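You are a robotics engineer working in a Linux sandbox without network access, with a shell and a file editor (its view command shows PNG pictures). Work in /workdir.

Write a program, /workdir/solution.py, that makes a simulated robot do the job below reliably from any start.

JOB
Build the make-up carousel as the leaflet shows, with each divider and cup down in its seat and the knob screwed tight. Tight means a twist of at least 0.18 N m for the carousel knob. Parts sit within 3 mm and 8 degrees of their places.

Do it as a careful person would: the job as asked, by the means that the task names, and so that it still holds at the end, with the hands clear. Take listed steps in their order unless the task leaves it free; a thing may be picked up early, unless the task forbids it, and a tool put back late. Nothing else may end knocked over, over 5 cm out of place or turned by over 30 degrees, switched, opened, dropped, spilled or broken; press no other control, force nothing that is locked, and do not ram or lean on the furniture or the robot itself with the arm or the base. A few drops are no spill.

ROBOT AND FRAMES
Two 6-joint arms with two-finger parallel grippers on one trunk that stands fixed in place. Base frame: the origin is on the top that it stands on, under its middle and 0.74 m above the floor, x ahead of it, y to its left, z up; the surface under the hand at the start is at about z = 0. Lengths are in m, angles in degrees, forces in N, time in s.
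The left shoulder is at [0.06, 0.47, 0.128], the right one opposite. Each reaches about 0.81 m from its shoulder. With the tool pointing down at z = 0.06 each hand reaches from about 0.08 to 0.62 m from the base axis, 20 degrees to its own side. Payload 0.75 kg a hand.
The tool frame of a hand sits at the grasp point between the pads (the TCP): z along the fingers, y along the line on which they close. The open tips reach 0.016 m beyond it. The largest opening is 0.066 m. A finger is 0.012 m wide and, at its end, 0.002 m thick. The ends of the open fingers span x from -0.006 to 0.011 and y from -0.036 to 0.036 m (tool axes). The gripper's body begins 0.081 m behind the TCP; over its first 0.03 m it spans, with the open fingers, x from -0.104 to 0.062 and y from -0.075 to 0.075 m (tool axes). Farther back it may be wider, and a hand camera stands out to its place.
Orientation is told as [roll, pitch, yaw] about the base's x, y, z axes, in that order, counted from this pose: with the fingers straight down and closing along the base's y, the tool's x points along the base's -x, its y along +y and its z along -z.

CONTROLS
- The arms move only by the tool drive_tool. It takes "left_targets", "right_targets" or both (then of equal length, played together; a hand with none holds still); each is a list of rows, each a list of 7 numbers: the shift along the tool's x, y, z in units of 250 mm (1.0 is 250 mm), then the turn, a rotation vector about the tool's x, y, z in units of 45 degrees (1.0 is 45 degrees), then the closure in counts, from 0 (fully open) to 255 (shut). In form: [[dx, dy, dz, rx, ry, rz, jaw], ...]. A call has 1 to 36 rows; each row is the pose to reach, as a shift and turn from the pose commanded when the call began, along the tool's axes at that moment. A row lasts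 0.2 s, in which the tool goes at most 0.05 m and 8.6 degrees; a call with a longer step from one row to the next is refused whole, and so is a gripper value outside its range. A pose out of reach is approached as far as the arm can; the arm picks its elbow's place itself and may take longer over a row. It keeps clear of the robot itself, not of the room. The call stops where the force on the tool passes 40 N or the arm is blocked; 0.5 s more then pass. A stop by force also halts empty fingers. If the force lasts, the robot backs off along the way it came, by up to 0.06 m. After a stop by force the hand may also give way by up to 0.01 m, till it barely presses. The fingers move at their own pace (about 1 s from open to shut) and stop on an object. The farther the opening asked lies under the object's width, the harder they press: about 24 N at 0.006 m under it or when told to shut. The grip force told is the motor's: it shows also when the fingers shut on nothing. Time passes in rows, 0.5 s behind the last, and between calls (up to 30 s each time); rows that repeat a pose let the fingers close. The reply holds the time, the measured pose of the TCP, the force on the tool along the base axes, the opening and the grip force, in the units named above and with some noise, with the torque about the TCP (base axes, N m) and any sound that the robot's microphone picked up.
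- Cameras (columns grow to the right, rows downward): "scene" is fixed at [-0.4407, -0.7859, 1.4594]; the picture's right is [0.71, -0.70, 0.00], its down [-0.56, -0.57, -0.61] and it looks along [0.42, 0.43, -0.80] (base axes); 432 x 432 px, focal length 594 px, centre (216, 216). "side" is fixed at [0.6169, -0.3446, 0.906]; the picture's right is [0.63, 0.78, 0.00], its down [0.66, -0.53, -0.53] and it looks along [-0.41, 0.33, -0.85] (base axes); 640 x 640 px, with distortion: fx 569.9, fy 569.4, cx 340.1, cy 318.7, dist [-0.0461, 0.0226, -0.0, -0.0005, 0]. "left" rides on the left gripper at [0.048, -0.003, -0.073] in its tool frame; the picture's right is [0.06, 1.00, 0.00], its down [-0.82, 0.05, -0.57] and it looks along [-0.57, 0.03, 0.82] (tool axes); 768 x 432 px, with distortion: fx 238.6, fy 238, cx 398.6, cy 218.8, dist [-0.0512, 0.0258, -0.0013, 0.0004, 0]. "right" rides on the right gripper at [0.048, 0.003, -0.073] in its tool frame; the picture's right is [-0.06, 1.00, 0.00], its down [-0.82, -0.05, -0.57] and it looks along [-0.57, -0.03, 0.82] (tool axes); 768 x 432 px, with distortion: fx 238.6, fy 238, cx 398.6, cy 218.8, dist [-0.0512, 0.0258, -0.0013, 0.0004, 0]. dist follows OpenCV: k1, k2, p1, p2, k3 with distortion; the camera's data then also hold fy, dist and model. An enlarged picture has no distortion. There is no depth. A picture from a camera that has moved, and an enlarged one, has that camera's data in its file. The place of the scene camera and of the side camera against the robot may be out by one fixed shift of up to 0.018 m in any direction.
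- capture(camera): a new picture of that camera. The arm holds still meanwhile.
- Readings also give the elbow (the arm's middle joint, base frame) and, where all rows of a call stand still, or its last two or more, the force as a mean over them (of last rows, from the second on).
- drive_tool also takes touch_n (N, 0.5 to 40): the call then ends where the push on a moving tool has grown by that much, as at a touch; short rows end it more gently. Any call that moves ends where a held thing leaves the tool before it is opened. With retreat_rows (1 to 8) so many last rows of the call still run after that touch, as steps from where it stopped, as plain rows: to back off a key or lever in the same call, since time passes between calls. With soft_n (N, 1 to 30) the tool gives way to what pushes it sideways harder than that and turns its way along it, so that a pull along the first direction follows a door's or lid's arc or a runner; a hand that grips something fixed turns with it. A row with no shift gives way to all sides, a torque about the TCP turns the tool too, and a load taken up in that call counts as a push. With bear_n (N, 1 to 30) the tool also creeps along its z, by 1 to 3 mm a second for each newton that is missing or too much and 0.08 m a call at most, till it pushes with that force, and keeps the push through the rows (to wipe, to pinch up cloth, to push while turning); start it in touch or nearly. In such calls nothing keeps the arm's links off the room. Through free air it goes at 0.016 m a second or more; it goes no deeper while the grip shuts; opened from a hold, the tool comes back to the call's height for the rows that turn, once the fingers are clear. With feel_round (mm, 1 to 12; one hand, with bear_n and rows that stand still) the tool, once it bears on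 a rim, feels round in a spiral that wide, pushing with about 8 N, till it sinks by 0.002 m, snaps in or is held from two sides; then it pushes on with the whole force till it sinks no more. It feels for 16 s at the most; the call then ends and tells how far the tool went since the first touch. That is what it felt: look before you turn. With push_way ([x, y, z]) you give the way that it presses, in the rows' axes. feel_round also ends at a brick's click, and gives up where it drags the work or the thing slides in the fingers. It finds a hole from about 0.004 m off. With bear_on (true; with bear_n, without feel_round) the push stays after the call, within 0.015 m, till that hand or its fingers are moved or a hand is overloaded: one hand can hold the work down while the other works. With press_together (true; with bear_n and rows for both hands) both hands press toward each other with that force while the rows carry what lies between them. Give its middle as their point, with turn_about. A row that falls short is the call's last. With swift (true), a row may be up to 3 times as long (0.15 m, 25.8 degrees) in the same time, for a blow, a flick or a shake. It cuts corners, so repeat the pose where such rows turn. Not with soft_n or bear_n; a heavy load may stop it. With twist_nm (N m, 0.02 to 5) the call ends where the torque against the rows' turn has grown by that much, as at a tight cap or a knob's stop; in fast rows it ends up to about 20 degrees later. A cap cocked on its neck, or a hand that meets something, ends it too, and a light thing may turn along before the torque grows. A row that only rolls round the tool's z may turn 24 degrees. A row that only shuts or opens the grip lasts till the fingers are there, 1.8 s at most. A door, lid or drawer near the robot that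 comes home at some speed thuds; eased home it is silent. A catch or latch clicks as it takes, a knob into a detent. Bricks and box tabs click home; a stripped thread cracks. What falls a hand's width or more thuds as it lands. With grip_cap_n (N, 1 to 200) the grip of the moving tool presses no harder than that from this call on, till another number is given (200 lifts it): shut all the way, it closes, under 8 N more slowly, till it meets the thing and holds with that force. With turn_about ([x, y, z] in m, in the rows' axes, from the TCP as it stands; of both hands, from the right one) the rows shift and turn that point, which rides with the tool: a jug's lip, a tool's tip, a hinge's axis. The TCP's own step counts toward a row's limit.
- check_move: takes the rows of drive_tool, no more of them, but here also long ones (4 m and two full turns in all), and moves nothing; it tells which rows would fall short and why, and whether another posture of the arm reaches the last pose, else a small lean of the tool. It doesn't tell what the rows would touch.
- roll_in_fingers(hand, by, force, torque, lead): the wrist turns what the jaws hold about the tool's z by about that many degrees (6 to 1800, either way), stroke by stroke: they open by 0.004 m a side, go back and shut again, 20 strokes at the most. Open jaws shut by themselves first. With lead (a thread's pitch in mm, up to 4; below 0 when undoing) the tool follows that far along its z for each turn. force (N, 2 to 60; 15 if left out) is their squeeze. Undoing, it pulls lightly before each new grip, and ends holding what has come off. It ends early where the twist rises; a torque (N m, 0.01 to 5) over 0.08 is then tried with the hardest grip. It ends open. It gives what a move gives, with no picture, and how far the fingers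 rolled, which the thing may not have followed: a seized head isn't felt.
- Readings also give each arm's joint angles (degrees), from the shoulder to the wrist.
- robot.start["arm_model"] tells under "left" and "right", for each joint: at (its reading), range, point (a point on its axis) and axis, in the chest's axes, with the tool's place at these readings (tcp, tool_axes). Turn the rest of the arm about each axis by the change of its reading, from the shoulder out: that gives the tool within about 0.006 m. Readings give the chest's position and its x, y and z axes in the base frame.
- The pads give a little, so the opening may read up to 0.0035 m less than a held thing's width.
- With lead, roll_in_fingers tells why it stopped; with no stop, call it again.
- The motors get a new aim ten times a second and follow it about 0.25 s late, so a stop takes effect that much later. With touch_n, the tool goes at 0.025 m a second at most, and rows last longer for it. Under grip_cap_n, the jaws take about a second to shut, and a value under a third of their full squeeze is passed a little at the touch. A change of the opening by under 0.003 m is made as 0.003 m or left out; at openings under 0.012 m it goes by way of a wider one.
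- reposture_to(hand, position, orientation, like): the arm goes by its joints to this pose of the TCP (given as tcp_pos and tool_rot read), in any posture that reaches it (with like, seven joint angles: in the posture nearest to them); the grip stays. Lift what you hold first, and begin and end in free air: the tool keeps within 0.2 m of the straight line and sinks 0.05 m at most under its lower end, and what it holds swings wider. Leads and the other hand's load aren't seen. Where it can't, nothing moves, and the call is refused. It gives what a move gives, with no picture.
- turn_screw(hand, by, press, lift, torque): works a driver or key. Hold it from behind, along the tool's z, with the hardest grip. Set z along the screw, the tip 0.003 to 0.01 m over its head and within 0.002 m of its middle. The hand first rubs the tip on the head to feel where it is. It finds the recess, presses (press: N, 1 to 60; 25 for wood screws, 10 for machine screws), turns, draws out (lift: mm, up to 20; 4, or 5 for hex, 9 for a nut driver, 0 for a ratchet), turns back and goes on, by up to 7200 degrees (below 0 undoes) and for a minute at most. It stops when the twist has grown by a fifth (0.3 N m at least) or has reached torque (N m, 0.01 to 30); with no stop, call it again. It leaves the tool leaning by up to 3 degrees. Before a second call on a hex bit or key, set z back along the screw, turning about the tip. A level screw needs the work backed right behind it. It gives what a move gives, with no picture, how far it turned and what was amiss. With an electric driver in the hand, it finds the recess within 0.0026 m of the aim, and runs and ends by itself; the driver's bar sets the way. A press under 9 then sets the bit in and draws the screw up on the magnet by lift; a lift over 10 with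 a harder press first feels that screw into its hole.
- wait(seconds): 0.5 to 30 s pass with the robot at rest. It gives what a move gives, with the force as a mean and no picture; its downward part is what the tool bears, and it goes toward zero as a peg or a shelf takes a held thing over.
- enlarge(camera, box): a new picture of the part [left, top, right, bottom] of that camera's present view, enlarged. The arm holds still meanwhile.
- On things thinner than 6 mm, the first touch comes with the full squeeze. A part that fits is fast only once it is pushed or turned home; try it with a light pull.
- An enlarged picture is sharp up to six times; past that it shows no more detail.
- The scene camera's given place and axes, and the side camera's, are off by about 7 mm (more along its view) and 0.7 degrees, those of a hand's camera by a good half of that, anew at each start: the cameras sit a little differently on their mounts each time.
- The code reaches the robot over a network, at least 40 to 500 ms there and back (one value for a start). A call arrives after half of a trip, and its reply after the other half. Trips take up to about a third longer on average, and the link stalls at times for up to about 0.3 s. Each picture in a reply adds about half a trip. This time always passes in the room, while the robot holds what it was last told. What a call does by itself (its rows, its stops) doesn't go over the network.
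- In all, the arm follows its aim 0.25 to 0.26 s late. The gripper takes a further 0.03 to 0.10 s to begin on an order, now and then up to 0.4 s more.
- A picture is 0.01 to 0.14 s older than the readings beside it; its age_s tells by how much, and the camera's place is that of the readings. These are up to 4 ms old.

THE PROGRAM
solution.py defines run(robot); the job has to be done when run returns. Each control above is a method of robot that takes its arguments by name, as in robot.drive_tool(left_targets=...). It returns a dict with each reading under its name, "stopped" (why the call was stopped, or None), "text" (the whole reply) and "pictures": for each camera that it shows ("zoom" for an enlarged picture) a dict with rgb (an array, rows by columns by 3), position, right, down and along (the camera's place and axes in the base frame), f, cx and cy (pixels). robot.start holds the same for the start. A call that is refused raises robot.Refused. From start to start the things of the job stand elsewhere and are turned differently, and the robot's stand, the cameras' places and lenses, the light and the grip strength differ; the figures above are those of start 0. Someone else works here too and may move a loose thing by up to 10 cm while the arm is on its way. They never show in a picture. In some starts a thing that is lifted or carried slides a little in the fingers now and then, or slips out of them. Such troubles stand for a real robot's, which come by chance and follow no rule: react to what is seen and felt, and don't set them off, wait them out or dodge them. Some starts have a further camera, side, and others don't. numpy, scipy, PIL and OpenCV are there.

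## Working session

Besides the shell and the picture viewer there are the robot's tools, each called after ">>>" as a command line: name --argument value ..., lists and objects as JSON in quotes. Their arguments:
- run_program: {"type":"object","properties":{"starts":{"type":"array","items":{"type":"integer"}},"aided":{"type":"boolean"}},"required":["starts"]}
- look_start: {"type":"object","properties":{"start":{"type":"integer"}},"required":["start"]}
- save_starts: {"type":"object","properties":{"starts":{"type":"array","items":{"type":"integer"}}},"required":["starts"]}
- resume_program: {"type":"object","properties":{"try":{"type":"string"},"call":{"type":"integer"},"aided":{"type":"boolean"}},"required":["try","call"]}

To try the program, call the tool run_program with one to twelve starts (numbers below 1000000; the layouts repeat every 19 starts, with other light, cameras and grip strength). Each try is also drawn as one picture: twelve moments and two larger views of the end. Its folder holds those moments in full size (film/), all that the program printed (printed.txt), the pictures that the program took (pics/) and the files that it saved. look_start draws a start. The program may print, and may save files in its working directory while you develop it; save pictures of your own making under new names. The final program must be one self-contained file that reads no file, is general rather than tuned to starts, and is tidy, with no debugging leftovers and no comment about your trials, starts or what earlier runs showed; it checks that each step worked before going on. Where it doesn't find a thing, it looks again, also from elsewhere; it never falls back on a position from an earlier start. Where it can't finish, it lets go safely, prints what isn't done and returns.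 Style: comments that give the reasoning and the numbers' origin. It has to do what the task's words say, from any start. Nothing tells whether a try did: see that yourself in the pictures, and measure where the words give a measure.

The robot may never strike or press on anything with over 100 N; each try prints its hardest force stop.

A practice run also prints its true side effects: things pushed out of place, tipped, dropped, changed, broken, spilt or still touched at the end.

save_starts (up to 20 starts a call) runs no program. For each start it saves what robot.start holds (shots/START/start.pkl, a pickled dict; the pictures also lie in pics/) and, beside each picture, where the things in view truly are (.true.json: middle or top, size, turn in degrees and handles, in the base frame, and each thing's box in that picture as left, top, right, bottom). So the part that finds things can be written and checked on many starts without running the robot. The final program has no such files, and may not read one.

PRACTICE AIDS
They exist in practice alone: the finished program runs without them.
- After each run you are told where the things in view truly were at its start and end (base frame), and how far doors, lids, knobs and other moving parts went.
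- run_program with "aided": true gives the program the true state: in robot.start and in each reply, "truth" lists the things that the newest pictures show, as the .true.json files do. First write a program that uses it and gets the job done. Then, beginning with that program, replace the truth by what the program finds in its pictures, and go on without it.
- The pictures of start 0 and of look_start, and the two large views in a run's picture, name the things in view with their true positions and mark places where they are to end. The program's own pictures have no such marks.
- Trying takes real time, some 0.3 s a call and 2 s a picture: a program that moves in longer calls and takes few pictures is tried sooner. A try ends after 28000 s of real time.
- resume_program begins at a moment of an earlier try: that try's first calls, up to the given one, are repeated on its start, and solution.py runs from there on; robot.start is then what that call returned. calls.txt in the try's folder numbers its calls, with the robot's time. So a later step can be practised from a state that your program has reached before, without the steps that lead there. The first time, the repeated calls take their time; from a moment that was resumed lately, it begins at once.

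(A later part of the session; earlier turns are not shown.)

```bash
cd /workdir && ls && ls runs && wc -l src/*.py dev/tail.py && cat build.sh && cat runs/010_start0/dev.log | cut -c1-200 | tail -120
```

```text
build.sh
dev
ov.py
pics
runs
shots
solution.py
src
start0
002_start0
003_start0
004_start0
005_start0
006_start0
007_start2
007_start6
007_start9
008_start0
009_start0
010_start0
  106 src/1_geom.py
  280 src/2_shapes.py
  117 src/3_filter.py
  123 src/4_vision.py
  216 src/5_view.py
  241 src/6_arm.py
  109 src/7_job.py
   70 dev/tail.py
 1262 total
#!/bin/bash
# build.sh [final] : joins src/*.py into solution.py, with the development tail unless "final"
cd /workdir; cat src/[0-9]*.py > solution.py; [ "$1" = final ] || cat dev/tail.py $1 >> solution.py
python3 -c "import sys; sys.dont_write_bytecode=True; import solution"
-- view 1 left f=299 call None cpu 0
   search turntable seeds 3 [0.9 0.9 0.9 0.9 0.9] [402.19 273.98  85.25] lean 4
-- view 2 left f=560 call None cpu 1
   match turntable 0.92 n=884 d [ 2.2  -0.11 -0.88  0.31  0.08  0.04] sd [4.56 0.94 1.75 0.63 0.49 0.36]
-- view 3 left f=481 call None cpu 1
   match turntable 0.88 n=824 d [ 0.98  3.58 -1.61  0.12 -0.4   0.03] sd [4.21 4.15 1.75 0.59 0.58 0.41]
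-- view 4 left f=574 call None cpu 1
   match turntable 0.91 n=833 d [-0.53 -0.3   0.07 -0.12  0.02 -0.01] sd [1.27 1.2  0.75 0.38 0.37 0.33]
-- view 5 left f=471 call None cpu 1
   match turntable 0.91 n=844 d [-0.25  0.4  -0.59 -0.09 -0.05  0.03] sd [1.25 1.05 1.18 0.36 0.37 0.36]
-- view 6 left f=615 call None cpu 2
   match turntable 0.89 n=882 d [-0.09  0.01  0.21  0.03  0.09  0.04] sd [0.81 0.88 0.61 0.34 0.35 0.32]
-- view 7 left f=471 call None cpu 2
   match turntable 0.87 n=839 d [ 0.62  0.19 -0.69  0.03 -0.04  0.02] sd [0.75 0.74 0.89 0.32 0.35 0.33]
-- view 8 left f=515 call None cpu 2
   match turntable 0.89 n=842 d [ 0.29  0.37 -0.27  0.03 -0.1   0.02] sd [0.72 0.69 0.58 0.33 0.33 0.32]
-- view 9 left f=490 call None cpu 2
   match turntable 0.79 n=118 d [ 0.22 -0.04 -0.25 -0.31  0.24  0.02] sd [0.82 0.68 0.65 0.32 0.32 0.32]
   search foot seeds 3 [0.13 0.11 0.08] [182.19 299.67  41.84] lean 3
   search cup tray seeds 1 [0.36 0.35 0.01] [341.75 288.82 100.08] lean 29
   search dish seeds 7 [0.42 0.41 0.4  0.4  0.4 ] [317.76 284.22  22.91] lean 165
   search knob seeds 1 [0.29 0.2  0.18] [235.9  218.03  14.42] lean 70
   search divider seeds 12 [0.6  0.59 0.59 0.58 0.5 ] [176.46 338.62  47.13] lean 3
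   search ring seeds 12 [0.35 0.31 0.3  0.29 0.29] [219.45 223.36  22.03] lean 10
   search sleeve seeds 12 [0.78 0.69 0.63 0.63 0.46] [254.98 200.77   9.07] lean 90
   search sleeve seeds 12 [0.83 0.69 0.64 0.61 0.47] [256.71 197.93   9.57] lean 90
-- view 10 left f=494 call None cpu 5
   match turntable 0.82 n=428 d [ 0.01 -0.04  0.16 -0.08 -0.07 -0.03] sd [0.71 0.72 0.63 0.32 0.32 0.31]
   match sleeve 0.14 n=86 d [-2.13  1.49  1.23  0.32 -0.1  -1.39] sd [6.13 5.26 0.61 0.86 0.87 3.31]
   match sleeve 0.15 n=119 d [-17.67  15.41   0.83   0.49   0.18  -5.42] sd [6.73 5.54 0.62 0.92 0.91 9.58]
   search foot seeds 3 [0.2  0.12 0.09] [244.29 157.24 -13.63] lean 5
   search cup tray seeds 3 [0.32 0.27 0.25 0.25 0.22] [360.41 261.17  56.47] lean 1
   search dish seeds 12 [0.38 0.37 0.34 0.28 0.28] [335.54 231.18  31.18] lean 164
   search divider seeds 12 [0.81 0.64 0.63 0.59 0.33] [231.15 218.45  32.49] lean 0
   search divider seeds 12 [0.81 0.64 0.63 0.49 0.33] [231.16 218.45  32.53] lean 0
   search divider seeds 12 [0.81 0.63 0.63 0.47 0.33] [231.17 218.45  32.51] lean 0
   search divider seeds 12 [0.81 0.64 0.63 0.5  0.35] [231.19 218.45  32.47] lean 0
   search ring seeds 12 [0.78 0.77 0.77 0.37 0.35] [252.41 134.55   9.68] lean 1
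-- view 11 left f=490 call None cpu 8
   match turntable 0.66 n=29 d [-0.05  0.31 -0.18 -0.02 -0.29  0.02] sd [0.62 0.79 0.71 0.32 0.32 0.31]
   search foot seeds 3 [0.88 0.13 0.11] [321.43  17.77  25.51] lean 0
   search cup seeds 9 [0.75 0.72 0.65 0.45 0.45] [ 174.84 -171.38   19.34] lean 105
   search cup seeds 8 [0.74 0.73 0.66 0.6  0.58] [ 171.41 -159.7    29.37] lean 18
   search cup seeds 6 [0.74 0.73 0.61 0.61 0.54] [ 171.46 -159.55   29.53] lean 18
   search cup seeds 6 [0.74 0.73 0.61 0.6  0.54] [ 171.26 -159.99   29.02] lean 18
   search dish seeds 1 [0. 0. 0.] [390.99 207.59   0.39] lean 21
   search knob seeds 1 [0.43 0.43 0.15] [450.19  46.93  49.66] lean 8
-- view 12 left f=524 call None cpu 9
   match foot 0.80 n=160 d [-0.01  0.1  -0.36 -0.09 -0.16 -3.98] sd [ 0.61  0.65  0.78  0.37  0.36 10.01]
   match turntable 0.83 n=120 d [-0.12  0.19 -0.13  0.04 -0.01  0.1 ] sd [0.55 0.6  0.61 0.31 0.32 0.31]
   search cup tray seeds 1 [0.04 0.01 0.  ] [456.03 202.43  24.08] lean 5
   search dish seeds 6 [0.25 0.23 0.18 0.15 0.  ] [452.19 255.68  12.33] lean 19
   search knob seeds 6 [0.87 0.87 0.87 0.87 0.86] [474.63  40.54  14.46] lean 0
-- view 13 right f=299 call None cpu 10
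   search cup tray seeds 3 [0.79 0.79 0.79 0.78 0.78] [ 420.63 -278.65   19.27] lean 3
-- view 14 right f=605 call None cpu 11
   match cup tray 0.84 n=923 d [-0.3   6.41 -0.44 -0.39 -0.49  0.13] sd [1.32 5.04 2.2  0.62 0.66 0.37]
-- view 15 right f=656 call None cpu 11
   match cup tray 0.77 n=908 d [ 2.37  0.51  1.45 -0.06 -0.41  0.04] sd [4.41 4.45 1.88 0.62 0.62 0.42]
-- view 16 right f=685 call None cpu 11
   match cup tray 0.81 n=915 d [-0.08  0.19 -0.28 -0.04  0.03  0.02] sd [1.2  1.2  0.77 0.39 0.39 0.34]
-- view 17 right f=766 call None cpu 12
   match cup tray 0.72 n=901 d [-0.16 -0.32 -0.55 -0.16  0.12 -0.07] sd [1.08 1.33 1.2  0.38 0.37 0.37]
-- view 18 right f=699 call None cpu 12
   match cup tray 0.82 n=924 d [-0.51  0.33 -0.06 -0.08  0.12  0.01] sd [0.9  0.83 0.65 0.36 0.35 0.32]
-- view 19 right f=828 call None cpu 12
   match cup tray 0.66 n=900 d [ 0.25 -0.41  0.47  0.01 -0.05  0.  ] sd [0.75 0.76 0.88 0.36 0.32 0.33]
-- view 20 right f=718 call None cpu 12
   match cup tray 0.76 n=908 d [ 0.    0.17 -0.05 -0.06 -0.05 -0.01] sd [0.69 0.73 0.59 0.34 0.34 0.32]
-- view 21 right f=539 call None cpu 13
   match cup 0.11 n=24 d [ 0.81 -0.5  -2.22  0.23  0.01  0.07] sd [ 4.82  6.28  7.95  1.43  0.61 10.01]
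-- view 22 right f=471 call None cpu 13
   match foot 0.17 n=32 d [13.85 -7.6   0.11  0.    0.   -1.45] sd [11.43  7.85  1.21  0.39  0.38 10.09]
   match cup tray 0.66 n=99 d [-0.04 -0.04 -0.06 -0.1  -0.08 -0.01] sd [0.93 1.19 0.85 0.34 0.34 0.32]
   match cup 0.27 n=109 d [ -9.96 -13.85  10.17   0.34   0.19  -3.23] sd [ 4.81  6.26  7.94  1.42  0.62 10.01]
   match cup 0.88 n=137 d [ -0.85 -11.24  -1.4   -1.53   0.63  -2.12] sd [ 8.3   5.88  4.32  1.19  0.99 10.08]
   match cup 0.83 n=67 d [ 0.58  0.9  -1.01 -0.66  0.29  1.37] sd [ 2.41  3.3   3.37  1.13  0.99 10.03]
   match cup 0.89 n=138 d [ 0.47 -0.16 -1.31 -1.37  0.46  1.13] sd [ 2.4   3.21  3.36  1.13  0.98 10.02]
   search dish seeds 3 [0.53 0.49 0.49 0.39 0.24] [ 378.97 -215.55   14.63] lean 170
-- view 23 right f=541 call None cpu 13
   match cup tray 0.77 n=736 d [-0.26 -0.16  0.27 -0.14 -0.03  0.06] sd [0.6  0.6  0.57 0.32 0.32 0.32]
   match cup 0.11 n=50 d [ 1.17  0.81 -0.2   0.1  -0.04  0.03] sd [ 4.29  4.2   0.7   0.98  0.6  10.01]
   match cup 0.83 n=80 d [ 0.24 -0.24 -0.74 -0.54 -0.13  0.09] sd [ 0.59  0.67  1.03  0.52  0.47 10.02]
   match cup 0.86 n=111 d [ 0.18 -0.34 -0.31 -0.61 -0.02 -0.44] sd [ 0.61  0.68  0.76  0.64  0.59 10.02]
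   match cup 0.88 n=116 d [ 0.26 -0.03 -0.3  -0.23 -0.11 -4.4 ] sd [ 0.54  0.58  0.7   0.55  0.48 10.02]
   search dish seeds 12 [0.4  0.39 0.39 0.39 0.38] [ 375.3  -220.64   20.48] lean 169
-- view 24 right f=480 call None cpu 14
   match foot 0.88 n=220 d [-2.42 -0.09 -0.94 -0.17 -0.04  0.24] sd [ 2.4   2.17  1.01  0.37  0.37 10.02]
   match ring 0.75 n=109 d [ 0.49  0.33  0.28 -0.37 -0.24 -1.25] sd [ 0.98  0.75  1.98  1.17  1.03 10.01]
   search dish seeds 5 [0.8  0.8  0.79 0.68 0.68] [464.62 -66.79  13.57] lean 11
-- view 25 right f=531 call None cpu 15
   match foot 0.80 n=152 d [-0.34 -0.24  0.07 -0.06 -0.13  1.02] sd [ 0.65  0.64  0.69  0.34  0.34 10.01]
   match cup tray 0.76 n=226 d [-0.14  0.25 -0.43 -0.06  0.1  -0.14] sd [0.63 0.55 0.6  0.31 0.31 0.31]
   match dish 0.85 n=304 d [-0.29  0.04 -0.31 -0.23 -0.08  0.02] sd [1.12 0.6  1.53 0.59 0.54 0.75]
left off [ 0.81 -0.15 -0.19 -2.64  1.32 -3.68] mount [-1.56 -0.21  2.56  0.32 -0.19 -0.17] sd [0.51 0.55 0.47] base [-2.38  0.35  0.75 -0.2   0.27  0.  ] lead [ 0.15  0.5   0.3   0.3   0.15  0.15 -0.1
right off [-1.21 -0.02  0.46  3.96 -0.54 -3.01] mount [-1.3  -2.62  2.18  0.16 -0.07 -0.06] sd [0.54 0.59 0.51] base [-6.09 -7.23  1.65  0.04 -0.18 -0.01] lead [ 0.15  0.5   0.3   0.3   0.15  0.15 -0.
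PART foot [323.64  21.04  25.04] lean 0.0 yaw 3
PART turntable [384.42 267.74  78.98] lean 0.0 yaw 93
PART cup tray [ 402.07 -260.39   16.04] lean 0.0 yaw 0
PART cup [ 178.86 -170.46   17.79] lean 105.2 yaw -45
PART cup [ 174.92 -159.86   26.5 ] lean 18.8 yaw -179
PART cup [ 174.99 -159.89   26.57] lean 18.8 yaw -180
PART cup [ 175.02 -159.86   26.6 ] lean 18.8 yaw -179
PART dish [464.71 -67.06  13.26] lean 10.4 yaw -179
PART knob [476.74  45.21  13.91] lean 0.4 yaw 4
PART divider [231.03 220.64  32.57] lean 0.4 yaw 3
PART divider [231.03 220.64  32.57] lean 0.4 yaw 3
PART divider [231.03 220.64  32.53] lean 0.4 yaw 3
PART divider [231.05 220.64  32.52] lean 0.4 yaw 3
PART ring [253.07 137.19  10.04] lean 0.4 yaw 120
PART sleeve [255.43 202.63   8.01] lean 90.2 yaw 124
PART sleeve [257.25 199.71   8.73] lean 90.1 yaw -64
cpu 15
```

```bash
cd /workdir && cat src/1_geom.py src/2_shapes.py
```

```text
import functools
import itertools

import cv2
import numpy as np
from numpy.linalg import inv, norm
from scipy.spatial import ConvexHull
from scipy.spatial.transform import Rotation

# ---------------------------------------------------------------------------
# Poses (4 x 4 matrices, lengths in mm) and the arm's kinematics
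# ---------------------------------------------------------------------------

DEG = np.pi / 180
IDENTITY = np.eye(4)


def pose(position=(0, 0, 0), rotation=np.eye(3)):
    T = IDENTITY.copy()
    T[:3, :3], T[:3, 3] = rotation, position
    return T


def shift(x=0.0, y=0.0, z=0.0):
    return pose((x, y, z))


def turn(axis, angle):
    """A turn by `angle` radians about the axis 'x', 'y' or 'z'."""
    i, j = {'x': (1, 2), 'y': (2, 0), 'z': (0, 1)}[axis]
    T = IDENTITY.copy()
    T[i, i] = T[j, j] = np.cos(angle)
    T[j, i], T[i, j] = np.sin(angle), -np.sin(angle)
    return T


def from_vector(v):
    """The pose for a shift v[:3] and a rotation vector v[3:]."""
    return pose(v[:3], cv2.Rodrigues(np.array(v[3:], float))[0])


def to_vector(T):
    return np.r_[T[:3, 3], Rotation.from_matrix(T[:3, :3]).as_rotvec()]


def apply(T, points):
    return np.asarray(points) @ T[:3, :3].T + T[:3, 3]


def adjoint(T):
    """Carries a small motion (shift, turn) from T's own axes to the outer frame."""
    x, y, z = T[:3, 3]
    A = np.zeros((6, 6))
    A[:3, :3] = A[3:, 3:] = T[:3, :3]
    A[:3, 3:] = np.array([[0, -z, y], [z, 0, -x], [-y, x, 0]]) @ T[:3, :3]
    return A


def lean(T):
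    """The angle between T's z axis and the z axis of the outer frame."""
    return np.arccos(np.clip(T[2, 2], -1, 1))


def bearing(vector):
    return np.arctan2(vector[1], vector[0])


def spread(xy, z, tilt, yaw):
    """Standard deviations of a pose in its own axes, from mm and degrees."""
    return np.array([xy, xy, z, tilt * DEG, tilt * DEG, yaw * DEG])


FINGERS_DOWN = np.diag([-1.0, 1, -1, 1])
# From arm_model: the shoulders, and the lengths of upper arm, forearm and wrist to TCP.
SHOULDER = {'left': np.array([60.0, 470, 128]), 'right': np.array([60.0, -470, 128])}
UPPER_ARM, FOREARM, HAND_LENGTH = 305.94, 300.0, 199.7
JOINT_AXES = 'zyyzyz'


def joint_frames(q):
    """The frame of each joint, from the shoulder, for the joint angles q."""
    T, frames = IDENTITY, []
    for axis, angle, length in zip(JOINT_AXES, q, (0, 0, UPPER_ARM, FOREARM, 0, 0)):
        link = turn(axis, angle)
        link[2, 3] = length
        T = T @ link
        frames.append(T)
    return frames


def forward(q):
    """The tool's pose, from the shoulder."""
    return joint_frames(q)[-1] @ shift(z=HAND_LENGTH)


def inverse(T):
    """Joint angles, elbow up, for the tool pose T. Out of reach, the elbow is straight."""
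    wrist = T[:3, 3] - T[:3, 2] * HAND_LENGTH
    cosine = (wrist @ wrist - UPPER_ARM**2 - FOREARM**2) / (2 * UPPER_ARM * FOREARM)
    waist, elbow = bearing(wrist), np.arccos(np.clip(cosine, -1, 1))
    shoulder = (np.arctan2(norm(wrist[:2]), wrist[2])
                - np.arctan2(FOREARM * np.sin(elbow), UPPER_ARM + FOREARM * np.cos(elbow)))
    M = (turn('z', waist) @ turn('y', shoulder + elbow)).T[:3, :3] @ T[:3, :3]
    return np.array([waist, shoulder, elbow, np.arctan2(M[1, 2], M[0, 2]),
                     np.arccos(np.clip(M[2, 2], -1, 1)), np.arctan2(M[2, 1], -M[2, 0])])


# ---------------------------------------------------------------------------
# Shapes of the parts and of the hand
# ---------------------------------------------------------------------------

class Shape:
    """A part as sampled edges, to match with pictures, and solids, which hide what is behind.

    Its origin is the middle of its underside and z is its axis. Where an edge borders a narrow
    top face, `dark` points to the darker side: that tells apart two edges 2 mm from each other.
    """

    def __init__(self, colour, radius, height, symmetry):
        self.colour, self.radius, self.height = colour, radius, height
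        self.symmetry = symmetry  # equal positions in one turn about z; 0 for a round part
        self.middle = np.array([0, 0, height / 2])
        self.reach = np.hypot(radius, height / 2)
        self.edges = np.zeros((0, 3, 3))  # per sample: point, tangent, dark
        self.barrels, self.solids = [], []

    def add(self, points, tangents, dark):
        samples = np.stack(np.broadcast_arrays(points, tangents, dark), 1)
        self.edges = np.concatenate([self.edges, samples])

    def circle(self, radius, z, dark=0, at=(0, 0)):
        count = int(14 * np.sqrt(radius))
        angle = np.linspace(0, 2 * np.pi, count, endpoint=False)
        out = np.c_[np.cos(angle), np.sin(angle), np.zeros(count)]
        self.add(out * radius + [*at, z], np.cross([0, 0, 1], out), out * dark)

    def line(self, a, b, dark=(0, 0, 0), copies=1):
        """A straight edge, with copies evenly spaced round z."""
        a, b = np.array(a, float), np.array(b, float)
        points = np.linspace(a, b, int(2.4 * np.sqrt(norm(b - a))))
        for k in range(copies):
            R = turn('z', 2 * np.pi * k / copies)[:3, :3]
            self.add(points @ R.T, R @ (b - a) / norm(b - a), R @ dark)

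    def square(self, half, z, dark=0):
        """The straight stretches of a square with rounded corners."""
        self.line((half, -0.75 * half, z), (half, 0.75 * half, z), (dark, 0, 0), copies=4)

    def tube(self, radius, low, high, bore=0, at=(0, 0), outline=False):
        self.solids.append((through_disc, np.array(at), radius, bore, low, high))
        if outline:
            self.barrels.append((radius, low + 1.5, high - 1.5))

    def block(self, half, low, high, bore=0, at=(0, 0)):
        self.solids.append((through_rectangle, np.array(at), np.array(half), bore, low, high))

    def samples(self, eye):
        """The edge samples that the part itself leaves visible from `eye`."""
        found = [self.edges]
        for radius, low, high in self.barrels:
            graze = np.arccos(radius / max(radius, norm(eye[:2])))
            for angle in bearing(eye) + np.array([graze, -graze]):
                side = np.zeros((int(2.4 * np.sqrt(high - low)), 3, 3))
                side[:, 0, :2] = radius * np.cos(angle), radius * np.sin(angle)
                side[:, 0, 2], side[:, 1, 2] = np.linspace(low, high, len(side)), 1
                found.append(side)
        found = np.concatenate(found)
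        return found[~self.hides(found[:, 0], eye)]

    def cloud(self):
        """Points about 5 mm apart on the edges and walls, to keep the hand away from."""
        points = [self.edges[:, 0]]
        for through, at, outer, _, low, high in self.solids:
            angle = np.linspace(0, 2 * np.pi, 8 + int(np.max(outer)), endpoint=False)
            out = np.c_[np.cos(angle), np.sin(angle)] + 1e-6
            wall = at + out * through(0 * out, out, outer)[1][:, None]
            points += [np.c_[wall, np.full(len(wall), z)] for z in np.arange(high, low, -8)]
        points = np.concatenate(points)
        return points[np.unique(np.round(points / 4), axis=0, return_index=True)[1]]

    def hull(self):
        """A simple convex body round the part: its outermost points in 50 directions."""
        directions = [(np.cos(a), np.sin(a), z) for a in np.arange(12) * 30 * DEG
                      for z in (-2, -0.5, 0.5, 2)] + [(0, 0, 1), (0, 0, -1)]
        return Convex(self.cloud[np.unique((self.cloud @ np.transpose(directions)).argmax(0))])

    def hides(self, points, eye, grow=-0.25):
        """Which points lie behind a solid. Solids shrink a little so as not to hide their edges."""
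        rays = eye - points
        rays[abs(rays) < 1e-6] = 1e-6
        hidden = np.zeros(len(points), bool)
        for through, at, outer, bore, low, high in self.solids:
            flat = points[:, :2] - at, rays[:, :2]
            enter, leave = through(*flat, outer + grow)
            ends = (np.array([[low - grow], [high + grow]]) - points[:, 2]) / rays[:, 2]
            enter = np.maximum(np.maximum(enter, ends.min(0)), 0)
            leave = np.minimum(np.minimum(leave, ends.max(0)), 1)
            hit = enter < leave
            if bore:
                bore_enter, bore_leave = through(*flat, bore - grow)
                hit &= (bore_enter > enter) | (bore_leave < leave)
            hidden |= hit
        return hidden


def through_disc(start, ray, radius):
    """Where along each ray it enters and leaves a disc round the origin."""
    a, b = (ray * ray).sum(1), (start * ray).sum(1)
    root = np.sqrt(np.maximum(b * b - a * ((start * start).sum(1) - radius**2), 0))
    return (-b - root) / a, (-b + root) / a


def through_rectangle(start, ray, half):
    a, b = (-half - start) / ray, (half - start) / ray
    return np.minimum(a, b).max(1), np.maximum(a, b).min(1)


# The parts' measures are taken from enlarged pictures. Chamfered rims show 0.6 mm under the top.

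def foot_shape():
    shape = Shape('cream', 68, 51, 0)
    shape.circle(68, 0)
    shape.circle(66.2, 12, dark=1)
    shape.tube(66.2, 0, 12)
    shape.tube(6, 12, 50.5, outline=True)  # the pin
    shape.circle(4, 51)
    return shape


def ring_shape():
    shape = Shape('dark', 21, 9, 0)
    for radius, z in (21, 0), (21, 9), (7.5, 9), (6.5, 8):
        shape.circle(radius, z)
    shape.tube(21, 0, 9, bore=7.5)
    shape.tube(21, 0, 8, bore=6.5)
    return shape


def tray_shape(radius, rim, height):
    """The floor and the rim, 2 mm wide, of the turntable, the cup tray and the dish."""
    shape = Shape('pink', radius, height, 4)
    shape.circle(radius, rim, dark=1)
    shape.circle(radius - 2.05, rim, dark=-1)
    shape.circle(radius, 0.3)
    shape.circle(radius - 2.05, FLOOR)
    shape.tube(radius, 0, rim, bore=radius - 2.05)
    shape.tube(radius, 0, FLOOR)
    return shape


def turntable_shape():
    shape = tray_shape(85, 15.4, 146)
    shape.circle(15.9, 29.4, dark=1)
    shape.tube(15.9, 13, 29.4, outline=True)
    for side in 1, -1:  # the rails of the four slots
        shape.line((19, side * 2.47, 13.6), (79, side * 2.47, 13.6), (0, -side, 0), copies=4)
        shape.line((19, side * 5.26, 13.6), (79, side * 5.26, 13.6), (0, side, 0), copies=4)
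        shape.block((83, 1.4), 0, 13.6, at=(0, side * 3.87))
        shape.block((1.4, 83), 0, 13.6, at=(side * 3.87, 0))
    for low in 33, 81:  # the post
        shape.line((5.8, 5.8, low), (5.8, 5.8, low + 46), copies=4)
    shape.square(4.5, 133, dark=1)
    shape.block((5.8, 5.8), 0, 131.5)
    shape.tube(2.95, 133, 146, outline=True)  # the stud
    shape.circle(2, 146)
    return shape


def with_hub(shape):
    """Adds the square hub of the cup tray and the dish."""
    shape.square(11.05, shape.height, dark=1)
    shape.square(6.25, shape.height, dark=-1)
    shape.line((10.5, 10.5, 5), (10.5, 10.5, shape.height - 1), copies=4)
    shape.block((10.5, 10.5), 0, shape.height, bore=6.25)
    return shape


def cup_tray_shape():
    shape = with_hub(tray_shape(74, 11.4, 20))
    for seat in itertools.product((SEAT, -SEAT), repeat=2):
        shape.circle(19.05, 12.6, dark=1, at=seat)
        shape.circle(16.6, 12.6, dark=-1, at=seat)
        shape.tube(19.05, 0, 12.6, bore=16.6, at=seat)
    return shape


def sleeve_shape():
    shape = Shape('cream', 15, 34, 4)
    for half, z in (11, 34), (7.3, 34), (6.3, 33), (11, 0), (7.3, 0), (6.3, 1):
        shape.square(half, z)
    shape.line((10.5, 10.5, 2), (10.5, 10.5, 32), copies=4)
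    shape.block((10.5, 10.5), 0, 34, bore=7.3)
    shape.block((10.5, 10.5), 1, 33, bore=6.3)
    return shape


def divider_shape():
    shape = Shape('cream', 31.5, 58, 2)
    for side in 1, -1:
        shape.line((side * 31.4, 1.9, 6), (side * 31.4, 1.9, 52), copies=2)
    for z in 0.2, 57.8:
        shape.line((-25, 1.9, z), (25, 1.9, z), copies=2)
    shape.block((31.4, 1.9), 0.2, 57.8)
    return shape


def cup_shape():
    shape = Shape('green', 16, 46, 0)
    shape.circle(16, 46, dark=1)
    shape.circle(14.4, 46, dark=-1)
    shape.circle(16, 1)
    shape.circle(14.4, FLOOR)
    shape.tube(16, 1, 46, bore=14.4, outline=True)
    shape.tube(15, 1, FLOOR)
    return shape


def knob_shape():
    shape = Shape('gold', 15, 31, 0)
    for radius, z in (10.4, 0), (10.4, 14.5), (15, 17.1), (15, 28.2):
        shape.circle(radius, z)
    shape.tube(10.4, 0, 16, outline=True)
    shape.tube(15, 17.1, 28.2, outline=True)
    shape.tube(10, 28, 30)  # the dome
    return shape


FLOOR = 3.0             # thickness of the trays' floors
SEAT = 50 / np.sqrt(2)  # the cups' seats lie 50 mm out, on the hub's diagonals
SHAPES = {'foot': foot_shape(), 'ring': ring_shape(), 'turntable': turntable_shape(),
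          'sleeve': sleeve_shape(), 'divider': divider_shape(), 'cup tray': cup_tray_shape(),
          'cup': cup_shape(), 'dish': with_hub(tray_shape(28, 9.4, 16)), 'knob': knob_shape()}


class Convex:
    """The convex hull of some corners, as the planes of its faces."""

    def __init__(self, corners):
        self.corners = np.array(corners, float)
        self.planes = np.unique(ConvexHull(self.corners).equations.round(4), axis=0)

    def heights(self, points):
        return points @ self.planes[:, :3].T + self.planes[:, 3]

    def distance(self, points):
        """Never more than the true distance; below zero inside."""
        return self.heights(points).max(1)

    def hides(self, points, eye, grow):
        start, end = self.heights(points) - grow, self.heights(eye) - grow
        with np.errstate(divide='ignore', invalid='ignore'):
            crossing = start / (start - end)
        enter = np.where(start > 0, np.where(end > 0, 2, crossing), 0).max(1)
        return enter < np.where((start <= 0) & (end > 0), crossing, 1).min(1)


def box(x, y, z):
    return Convex(list(itertools.product(x, y, z)))


# The hand in its tool frame, within the envelope of the robot's description, as pictures show it.
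TIP = 16.0
OPEN = 66.0
HAND_BODY = [box((-24, 24), (-77, 77), (-120, -79)),     # rail
             box((-44, 27), (-26, 26), (-140, -80)),     # housing
             box((-116, -44), (-25, 25), (-136, -82)),   # box on the far side
             box((-32, 32), (-32, 32), (-230, -140))]    # wrist
HAND_CAMERA = box((20, 63), (-12, 12), (-98, -71))
# A finger is a wedge. Each section is z, the ends in x, and its inner and outer face from the pad.
FINGER_SECTIONS = [(TIP, -6.5, 6.5, 0, 3), (-40, -24, 20, 5, 25), (-54, -28, 28, 6, 26),
                   (-80, -24, 24, 6, 26)]
FINGERS = {sign: [Convex([(x, sign * y, z) for z, x0, x1, y0, y1 in pair
                          for x in (x0, x1) for y in (y0, y1)])
                  for pair in zip(FINGER_SECTIONS, FINGER_SECTIONS[1:])] for sign in (1, -1)}


def finger_bodies(gap):
    """The convex pieces of both fingers, each with its offset in the tool frame."""
    return [(piece, np.array([0, sign * gap / 2, 0])) for sign in (1, -1) for piece in FINGERS[sign]]


def hand_bodies(gap):
    return finger_bodies(gap) + [(body, np.zeros(3)) for body in HAND_BODY + [HAND_CAMERA]]
```

```bash
cd /workdir && cat src/3_filter.py src/4_vision.py
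```

```text
# ---------------------------------------------------------------------------
# What is where: one Kalman filter over the arms' errors and all parts' poses
# ---------------------------------------------------------------------------

class Scene:
    """Holds the frames, six unknowns each, and their joint covariance."""

    def __init__(self):
        self.frames, self.parts, self.arms = [], [], []
        self.covariance = np.zeros((0, 0))

    def enlist(self, frame):
        self.frames.append(frame)
        self.covariance = np.pad(self.covariance, (0, 6))
        return slice(len(self.covariance) - 6, len(self.covariance))

    def known(self, but=()):
        return [part for part in self.parts if part.T is not None and part not in but]

    def relative(self, frame, other):
        """The pose of `other` in `frame`, and how the unknowns move it, in its own axes."""
        (A, moves_a), (B, moves_b) = frame.locate(), other.locate()
        return inv(A) @ B, adjoint(inv(B)) @ (moves_b - moves_a)

    def expect(self, camera, part):
        T, H = self.relative(camera, part)
        return T, H @ self.covariance @ H.T

    def update(self, camera, part, T, A, b, limit=np.inf):
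        """Takes in the equations A x = b of a fit at T, unless they surprise beyond `limit`."""
        expected, H = self.relative(camera, part)
        PH = self.covariance @ H.T
        damping = inv(np.eye(6) + A @ H @ PH)
        push = damping @ (b + A @ to_vector(inv(expected) @ T))
        if push @ H @ PH @ push > limit:
            return False
        step = PH @ push
        self.covariance -= PH @ damping @ A @ PH.T
        self.covariance = (self.covariance + self.covariance.T) / 2
        for frame in self.frames:
            if frame.T is not None:
                frame.nudge(step[frame.slots])
        return True


class Frame:
    """A pose T in a parent frame (None for the room), with its uncertainty in the scene."""

    def __init__(self, scene, parent, T, sigma):
        self.scene, self.slots = scene, scene.enlist(self)
        self.reset(parent, T, sigma)

    def reset(self, parent, T, sigma):
        """Forgets what was known of this frame."""
        self.parent, self.T, self.sigma = parent, T, sigma
        self.scene.covariance[self.slots] = self.scene.covariance[:, self.slots] = 0
        self.loosen(sigma)

    def loosen(self, sigma):
        self.scene.covariance[self.slots, self.slots] += np.diag(sigma**2)

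    def nudge(self, step):
        self.T = self.T @ from_vector(step)

    def place(self):
        """The pose in the room."""
        return self.T if self.parent is None else self.parent.place() @ self.T

    def locate(self):
        """The pose in the room, and the small motion that each unknown gives it."""
        if self.parent is None:
            T, moves = self.T, np.zeros((6, len(self.scene.covariance)))
        else:
            T, moves = self.parent.locate()
            T = T @ self.T
        moves[:, self.slots] = adjoint(T)
        return T, moves


class Joints(Frame):
    """The arm from shoulder to tool. Its unknowns are the offsets of the six joints' readings."""

    def __init__(self, scene, base, sigma):
        super().__init__(scene, base, IDENTITY, sigma)
        self.offsets = self.q = np.zeros(6)

    def set(self, q):
        self.q, self.T = q, forward(q + self.offsets)

    def nudge(self, step):
        self.offsets = self.offsets + step
        self.set(self.q)

    def locate(self):
        base, moves = self.parent.locate()
        frames = joint_frames(self.q + self.offsets)
        moves[:, self.slots] = np.transpose([adjoint(base @ T)[:, 3 + 'xyz'.index(axis)]
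                                             for T, axis in zip(frames, JOINT_AXES)])
        return base @ self.T, moves


class Part(Frame):
    """A part of the carousel. Its parent is the room, a tool, or the part that it sits on."""

    def __init__(self, scene, kind):
        super().__init__(scene, None, None, np.zeros(6))
        self.kind, self.shape = kind, SHAPES[kind]
        scene.parts.append(self)

    def middle(self):
        return apply(self.place(), self.shape.middle)

    def hand_over(self, parent, sigma):
        """Keeps the part where it is, but ties it to another parent."""
        self.reset(parent, inv(parent.place()) @ self.place() if parent else self.place(), sigma)


# ---------------------------------------------------------------------------
# Matching a shape's edges with a picture
# ---------------------------------------------------------------------------

# Brightness and two colour differences; the latter count more, as shadows leave them alone.
CHANNELS = np.array([[1 / 3, 1 / 3, 1 / 3], [2, -2, 0], [0, -1.5, 1.5]], np.float32)
CLEAR_EDGE = 0.05  # relative change per pixel of an edge that stands well out of the grain


def camera_pose(picture):
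    axes = np.c_[picture['right'], picture['down'], picture['along']]
    return pose(1000 * np.array(picture['position']), Rotation.from_matrix(axes).as_matrix())


class Image:
    """An enlarged picture, which has no distortion. Poses here are in the camera's axes."""

    def __init__(self, picture):
        self.rgb = cv2.GaussianBlur(picture['rgb'].astype(np.float32), (0, 0), 0.7)
        self.f = picture['f']
        self.centre = np.array([picture['cx'], picture['cy']]) - 0.5
        self.size = np.array(self.rgb.shape[1::-1])
        self.cells = {}

    def project(self, points):
        return self.f * points[..., :2] / np.maximum(points[..., 2:], 1) + self.centre

    def inside(self, pixels, margin=4):
        return ((pixels > margin) & (pixels < self.size - margin)).all(-1)

    def trace(self, samples, T):
        """Each sample's pixel, and the normal of its edge there, pointing to the dark side."""
        points = apply(T, samples[:, 0])
        pixels = self.project(points)
        along, dark = (self.project(points + 0.1 * samples[:, k] @ T[:3, :3].T) - pixels
                       for k in (1, 2))
        normals = along[:, ::-1] * [1, -1] / (norm(along, axis=1)[:, None] + 1e-9)
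        return pixels, normals * np.where((normals * dark).sum(1) < 0, -1, 1)[:, None]

    def find_edges(self, samples, T, reach):
        """Per sample: the edge found within `reach` px, its normal, offset and clearness (0..1)."""
        pixels, normals = self.trace(samples, T)
        steps = np.arange(-reach - 1, reach + 1.1, 0.5)
        across = pixels[:, None] + steps[:, None] * normals[:, None]
        profile = 0
        for k in (-1.5, 0, 1.5):
            at = (across + k * normals[:, None, ::-1] * [1, -1]).astype(np.float32)
            profile += cv2.remap(self.rgb, at, None, cv2.INTER_LINEAR,
                                 borderMode=cv2.BORDER_REPLICATE) / 3
        slope = (profile[:, 2:] - profile[:, :-2]) / (profile.mean(1, keepdims=True) + 12)
        slope, steps = slope @ CHANNELS.T, steps[1:-1]
        slope[samples[:, 2].any(1)[:, None] & (slope[..., 0] > 0), 0] = 0
        strength = norm(slope, axis=2)
        before, here, after = strength[:, :-2], strength[:, 1:-1], strength[:, 2:]
        peaks = here * ((here > before) & (here >= after))
        best = (np.sqrt(peaks) * np.exp(-0.85 * (steps[1:-1] / reach)**2)).argmax(1)
        a, b, c, peak = (v[np.arange(len(best)), best] for v in (before, here, after, peaks))
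        offset = steps[best + 1] + 0.25 * (a - c) / np.minimum(a - 2 * b + c, -1e-6) * (peak > 0)
        clear = np.clip((peak / CLEAR_EDGE - 0.25) / 0.75, 0, 1)
        return pixels + offset[:, None] * normals, normals, offset, clear

    def equations(self, points, edges, T, tolerance):
        """The normal equations A x = b for the motion x that lays the points on their edges."""
        found, normals, _, clear = edges
        seen = apply(T, points)
        miss = ((found - self.project(seen)) * normals).sum(1)
        pull = np.c_[normals, -(normals * seen[:, :2]).sum(1) / seen[:, 2]] * self.f / seen[:, 2:]
        pull = pull @ T[:3, :3]
        J = np.c_[pull, np.cross(points, pull)]
        weighted = J.T * clear / (1 + (miss / tolerance)**2)**2
        return weighted @ J, weighted @ miss

    def fit(self, samples, T, expected, information, reaches):
        """Moves the pose T onto the picture's edges, held weakly to the `expected` pose."""
        for reach in reaches:
            edges = self.find_edges(samples, T, reach)
            for _ in range(3):
                A, b = self.equations(samples[:, 0], edges, T, reach / 2)
                trust = min(1, 3 / reach)**2  # far matches are often the wrong edge
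                b = trust * b + information @ to_vector(inv(T) @ expected)
                T = T @ from_vector(np.linalg.solve(trust * A + information, b))
        return T

    def support(self, samples, T):
        """The share of the samples that lie on an edge of the picture."""
        _, _, offset, clear = self.find_edges(samples, T, 3)
        return np.mean(clear * np.exp(-(offset / 1.3)**2))

    def directions(self):
        """For eight directions of the normal: how clear an edge of that direction is, per pixel."""
        level = cv2.blur(self.rgb, (9, 9)) + 12
        dx, dy = ((cv2.Sobel(self.rgb, -1, *order, scale=1 / 8) / level) @ CHANNELS.T
                  for order in ((1, 0), (0, 1)))
        cos2, sin2 = (cv2.GaussianBlur(v.sum(2), (0, 0), 1) for v in (dx**2 - dy**2, 2 * dx * dy))
        energy = np.hypot(cos2, sin2) + 1e-9
        clear = np.clip(np.sqrt(energy) / CLEAR_EDGE - 0.3, 0, 1)
        return [clear * np.maximum((cos2 * np.cos(a) + sin2 * np.sin(a)) / energy, 0)**2
                for a in np.arange(8, dtype=np.float32) * np.float32(np.pi / 4)]

    def coarse(self, cell):
        """The same in cells of so many pixels, which forgives an edge for being a cell off."""
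        if cell not in self.cells:
            kernel = np.ones((cell + 1, cell + 1))
            self.cells[cell] = np.array([
                cv2.GaussianBlur(cv2.dilate(layer, kernel)[::cell, ::cell], (0, 0), 0.6)
                for layer in self.directions])
        return self.cells[cell]

    def slide(self, samples, T, cell, reach):
        """Shifts the samples' outline by up to `reach` px: the best match, and the pose for it."""
        layers = self.coarse(cell)
        pixels, normals = self.trace(samples[::1 + len(samples) // 150], T)
        layer = np.round(np.arctan2(normals[:, 1], normals[:, 0]) * 8 / np.pi).astype(int) % 8
        steps = np.arange(-int(reach / cell + 1), int(reach / cell + 1) + 1)
        columns, rows = (np.clip(np.round(pixels[:, k, None] / cell).astype(int) + steps,
                                 0, layers.shape[2 - k] - 1) for k in (0, 1))
        match = layers[layer[:, None, None], rows[:, :, None], columns[:, None, :]].mean(0)
        row, column = np.unravel_index(match.argmax(), match.shape)
        depth = apply(T, samples[:, 0].mean(0))[2]
        return match[row, column], shift(*steps[[column, row]] * cell * depth / self.f) @ T
```

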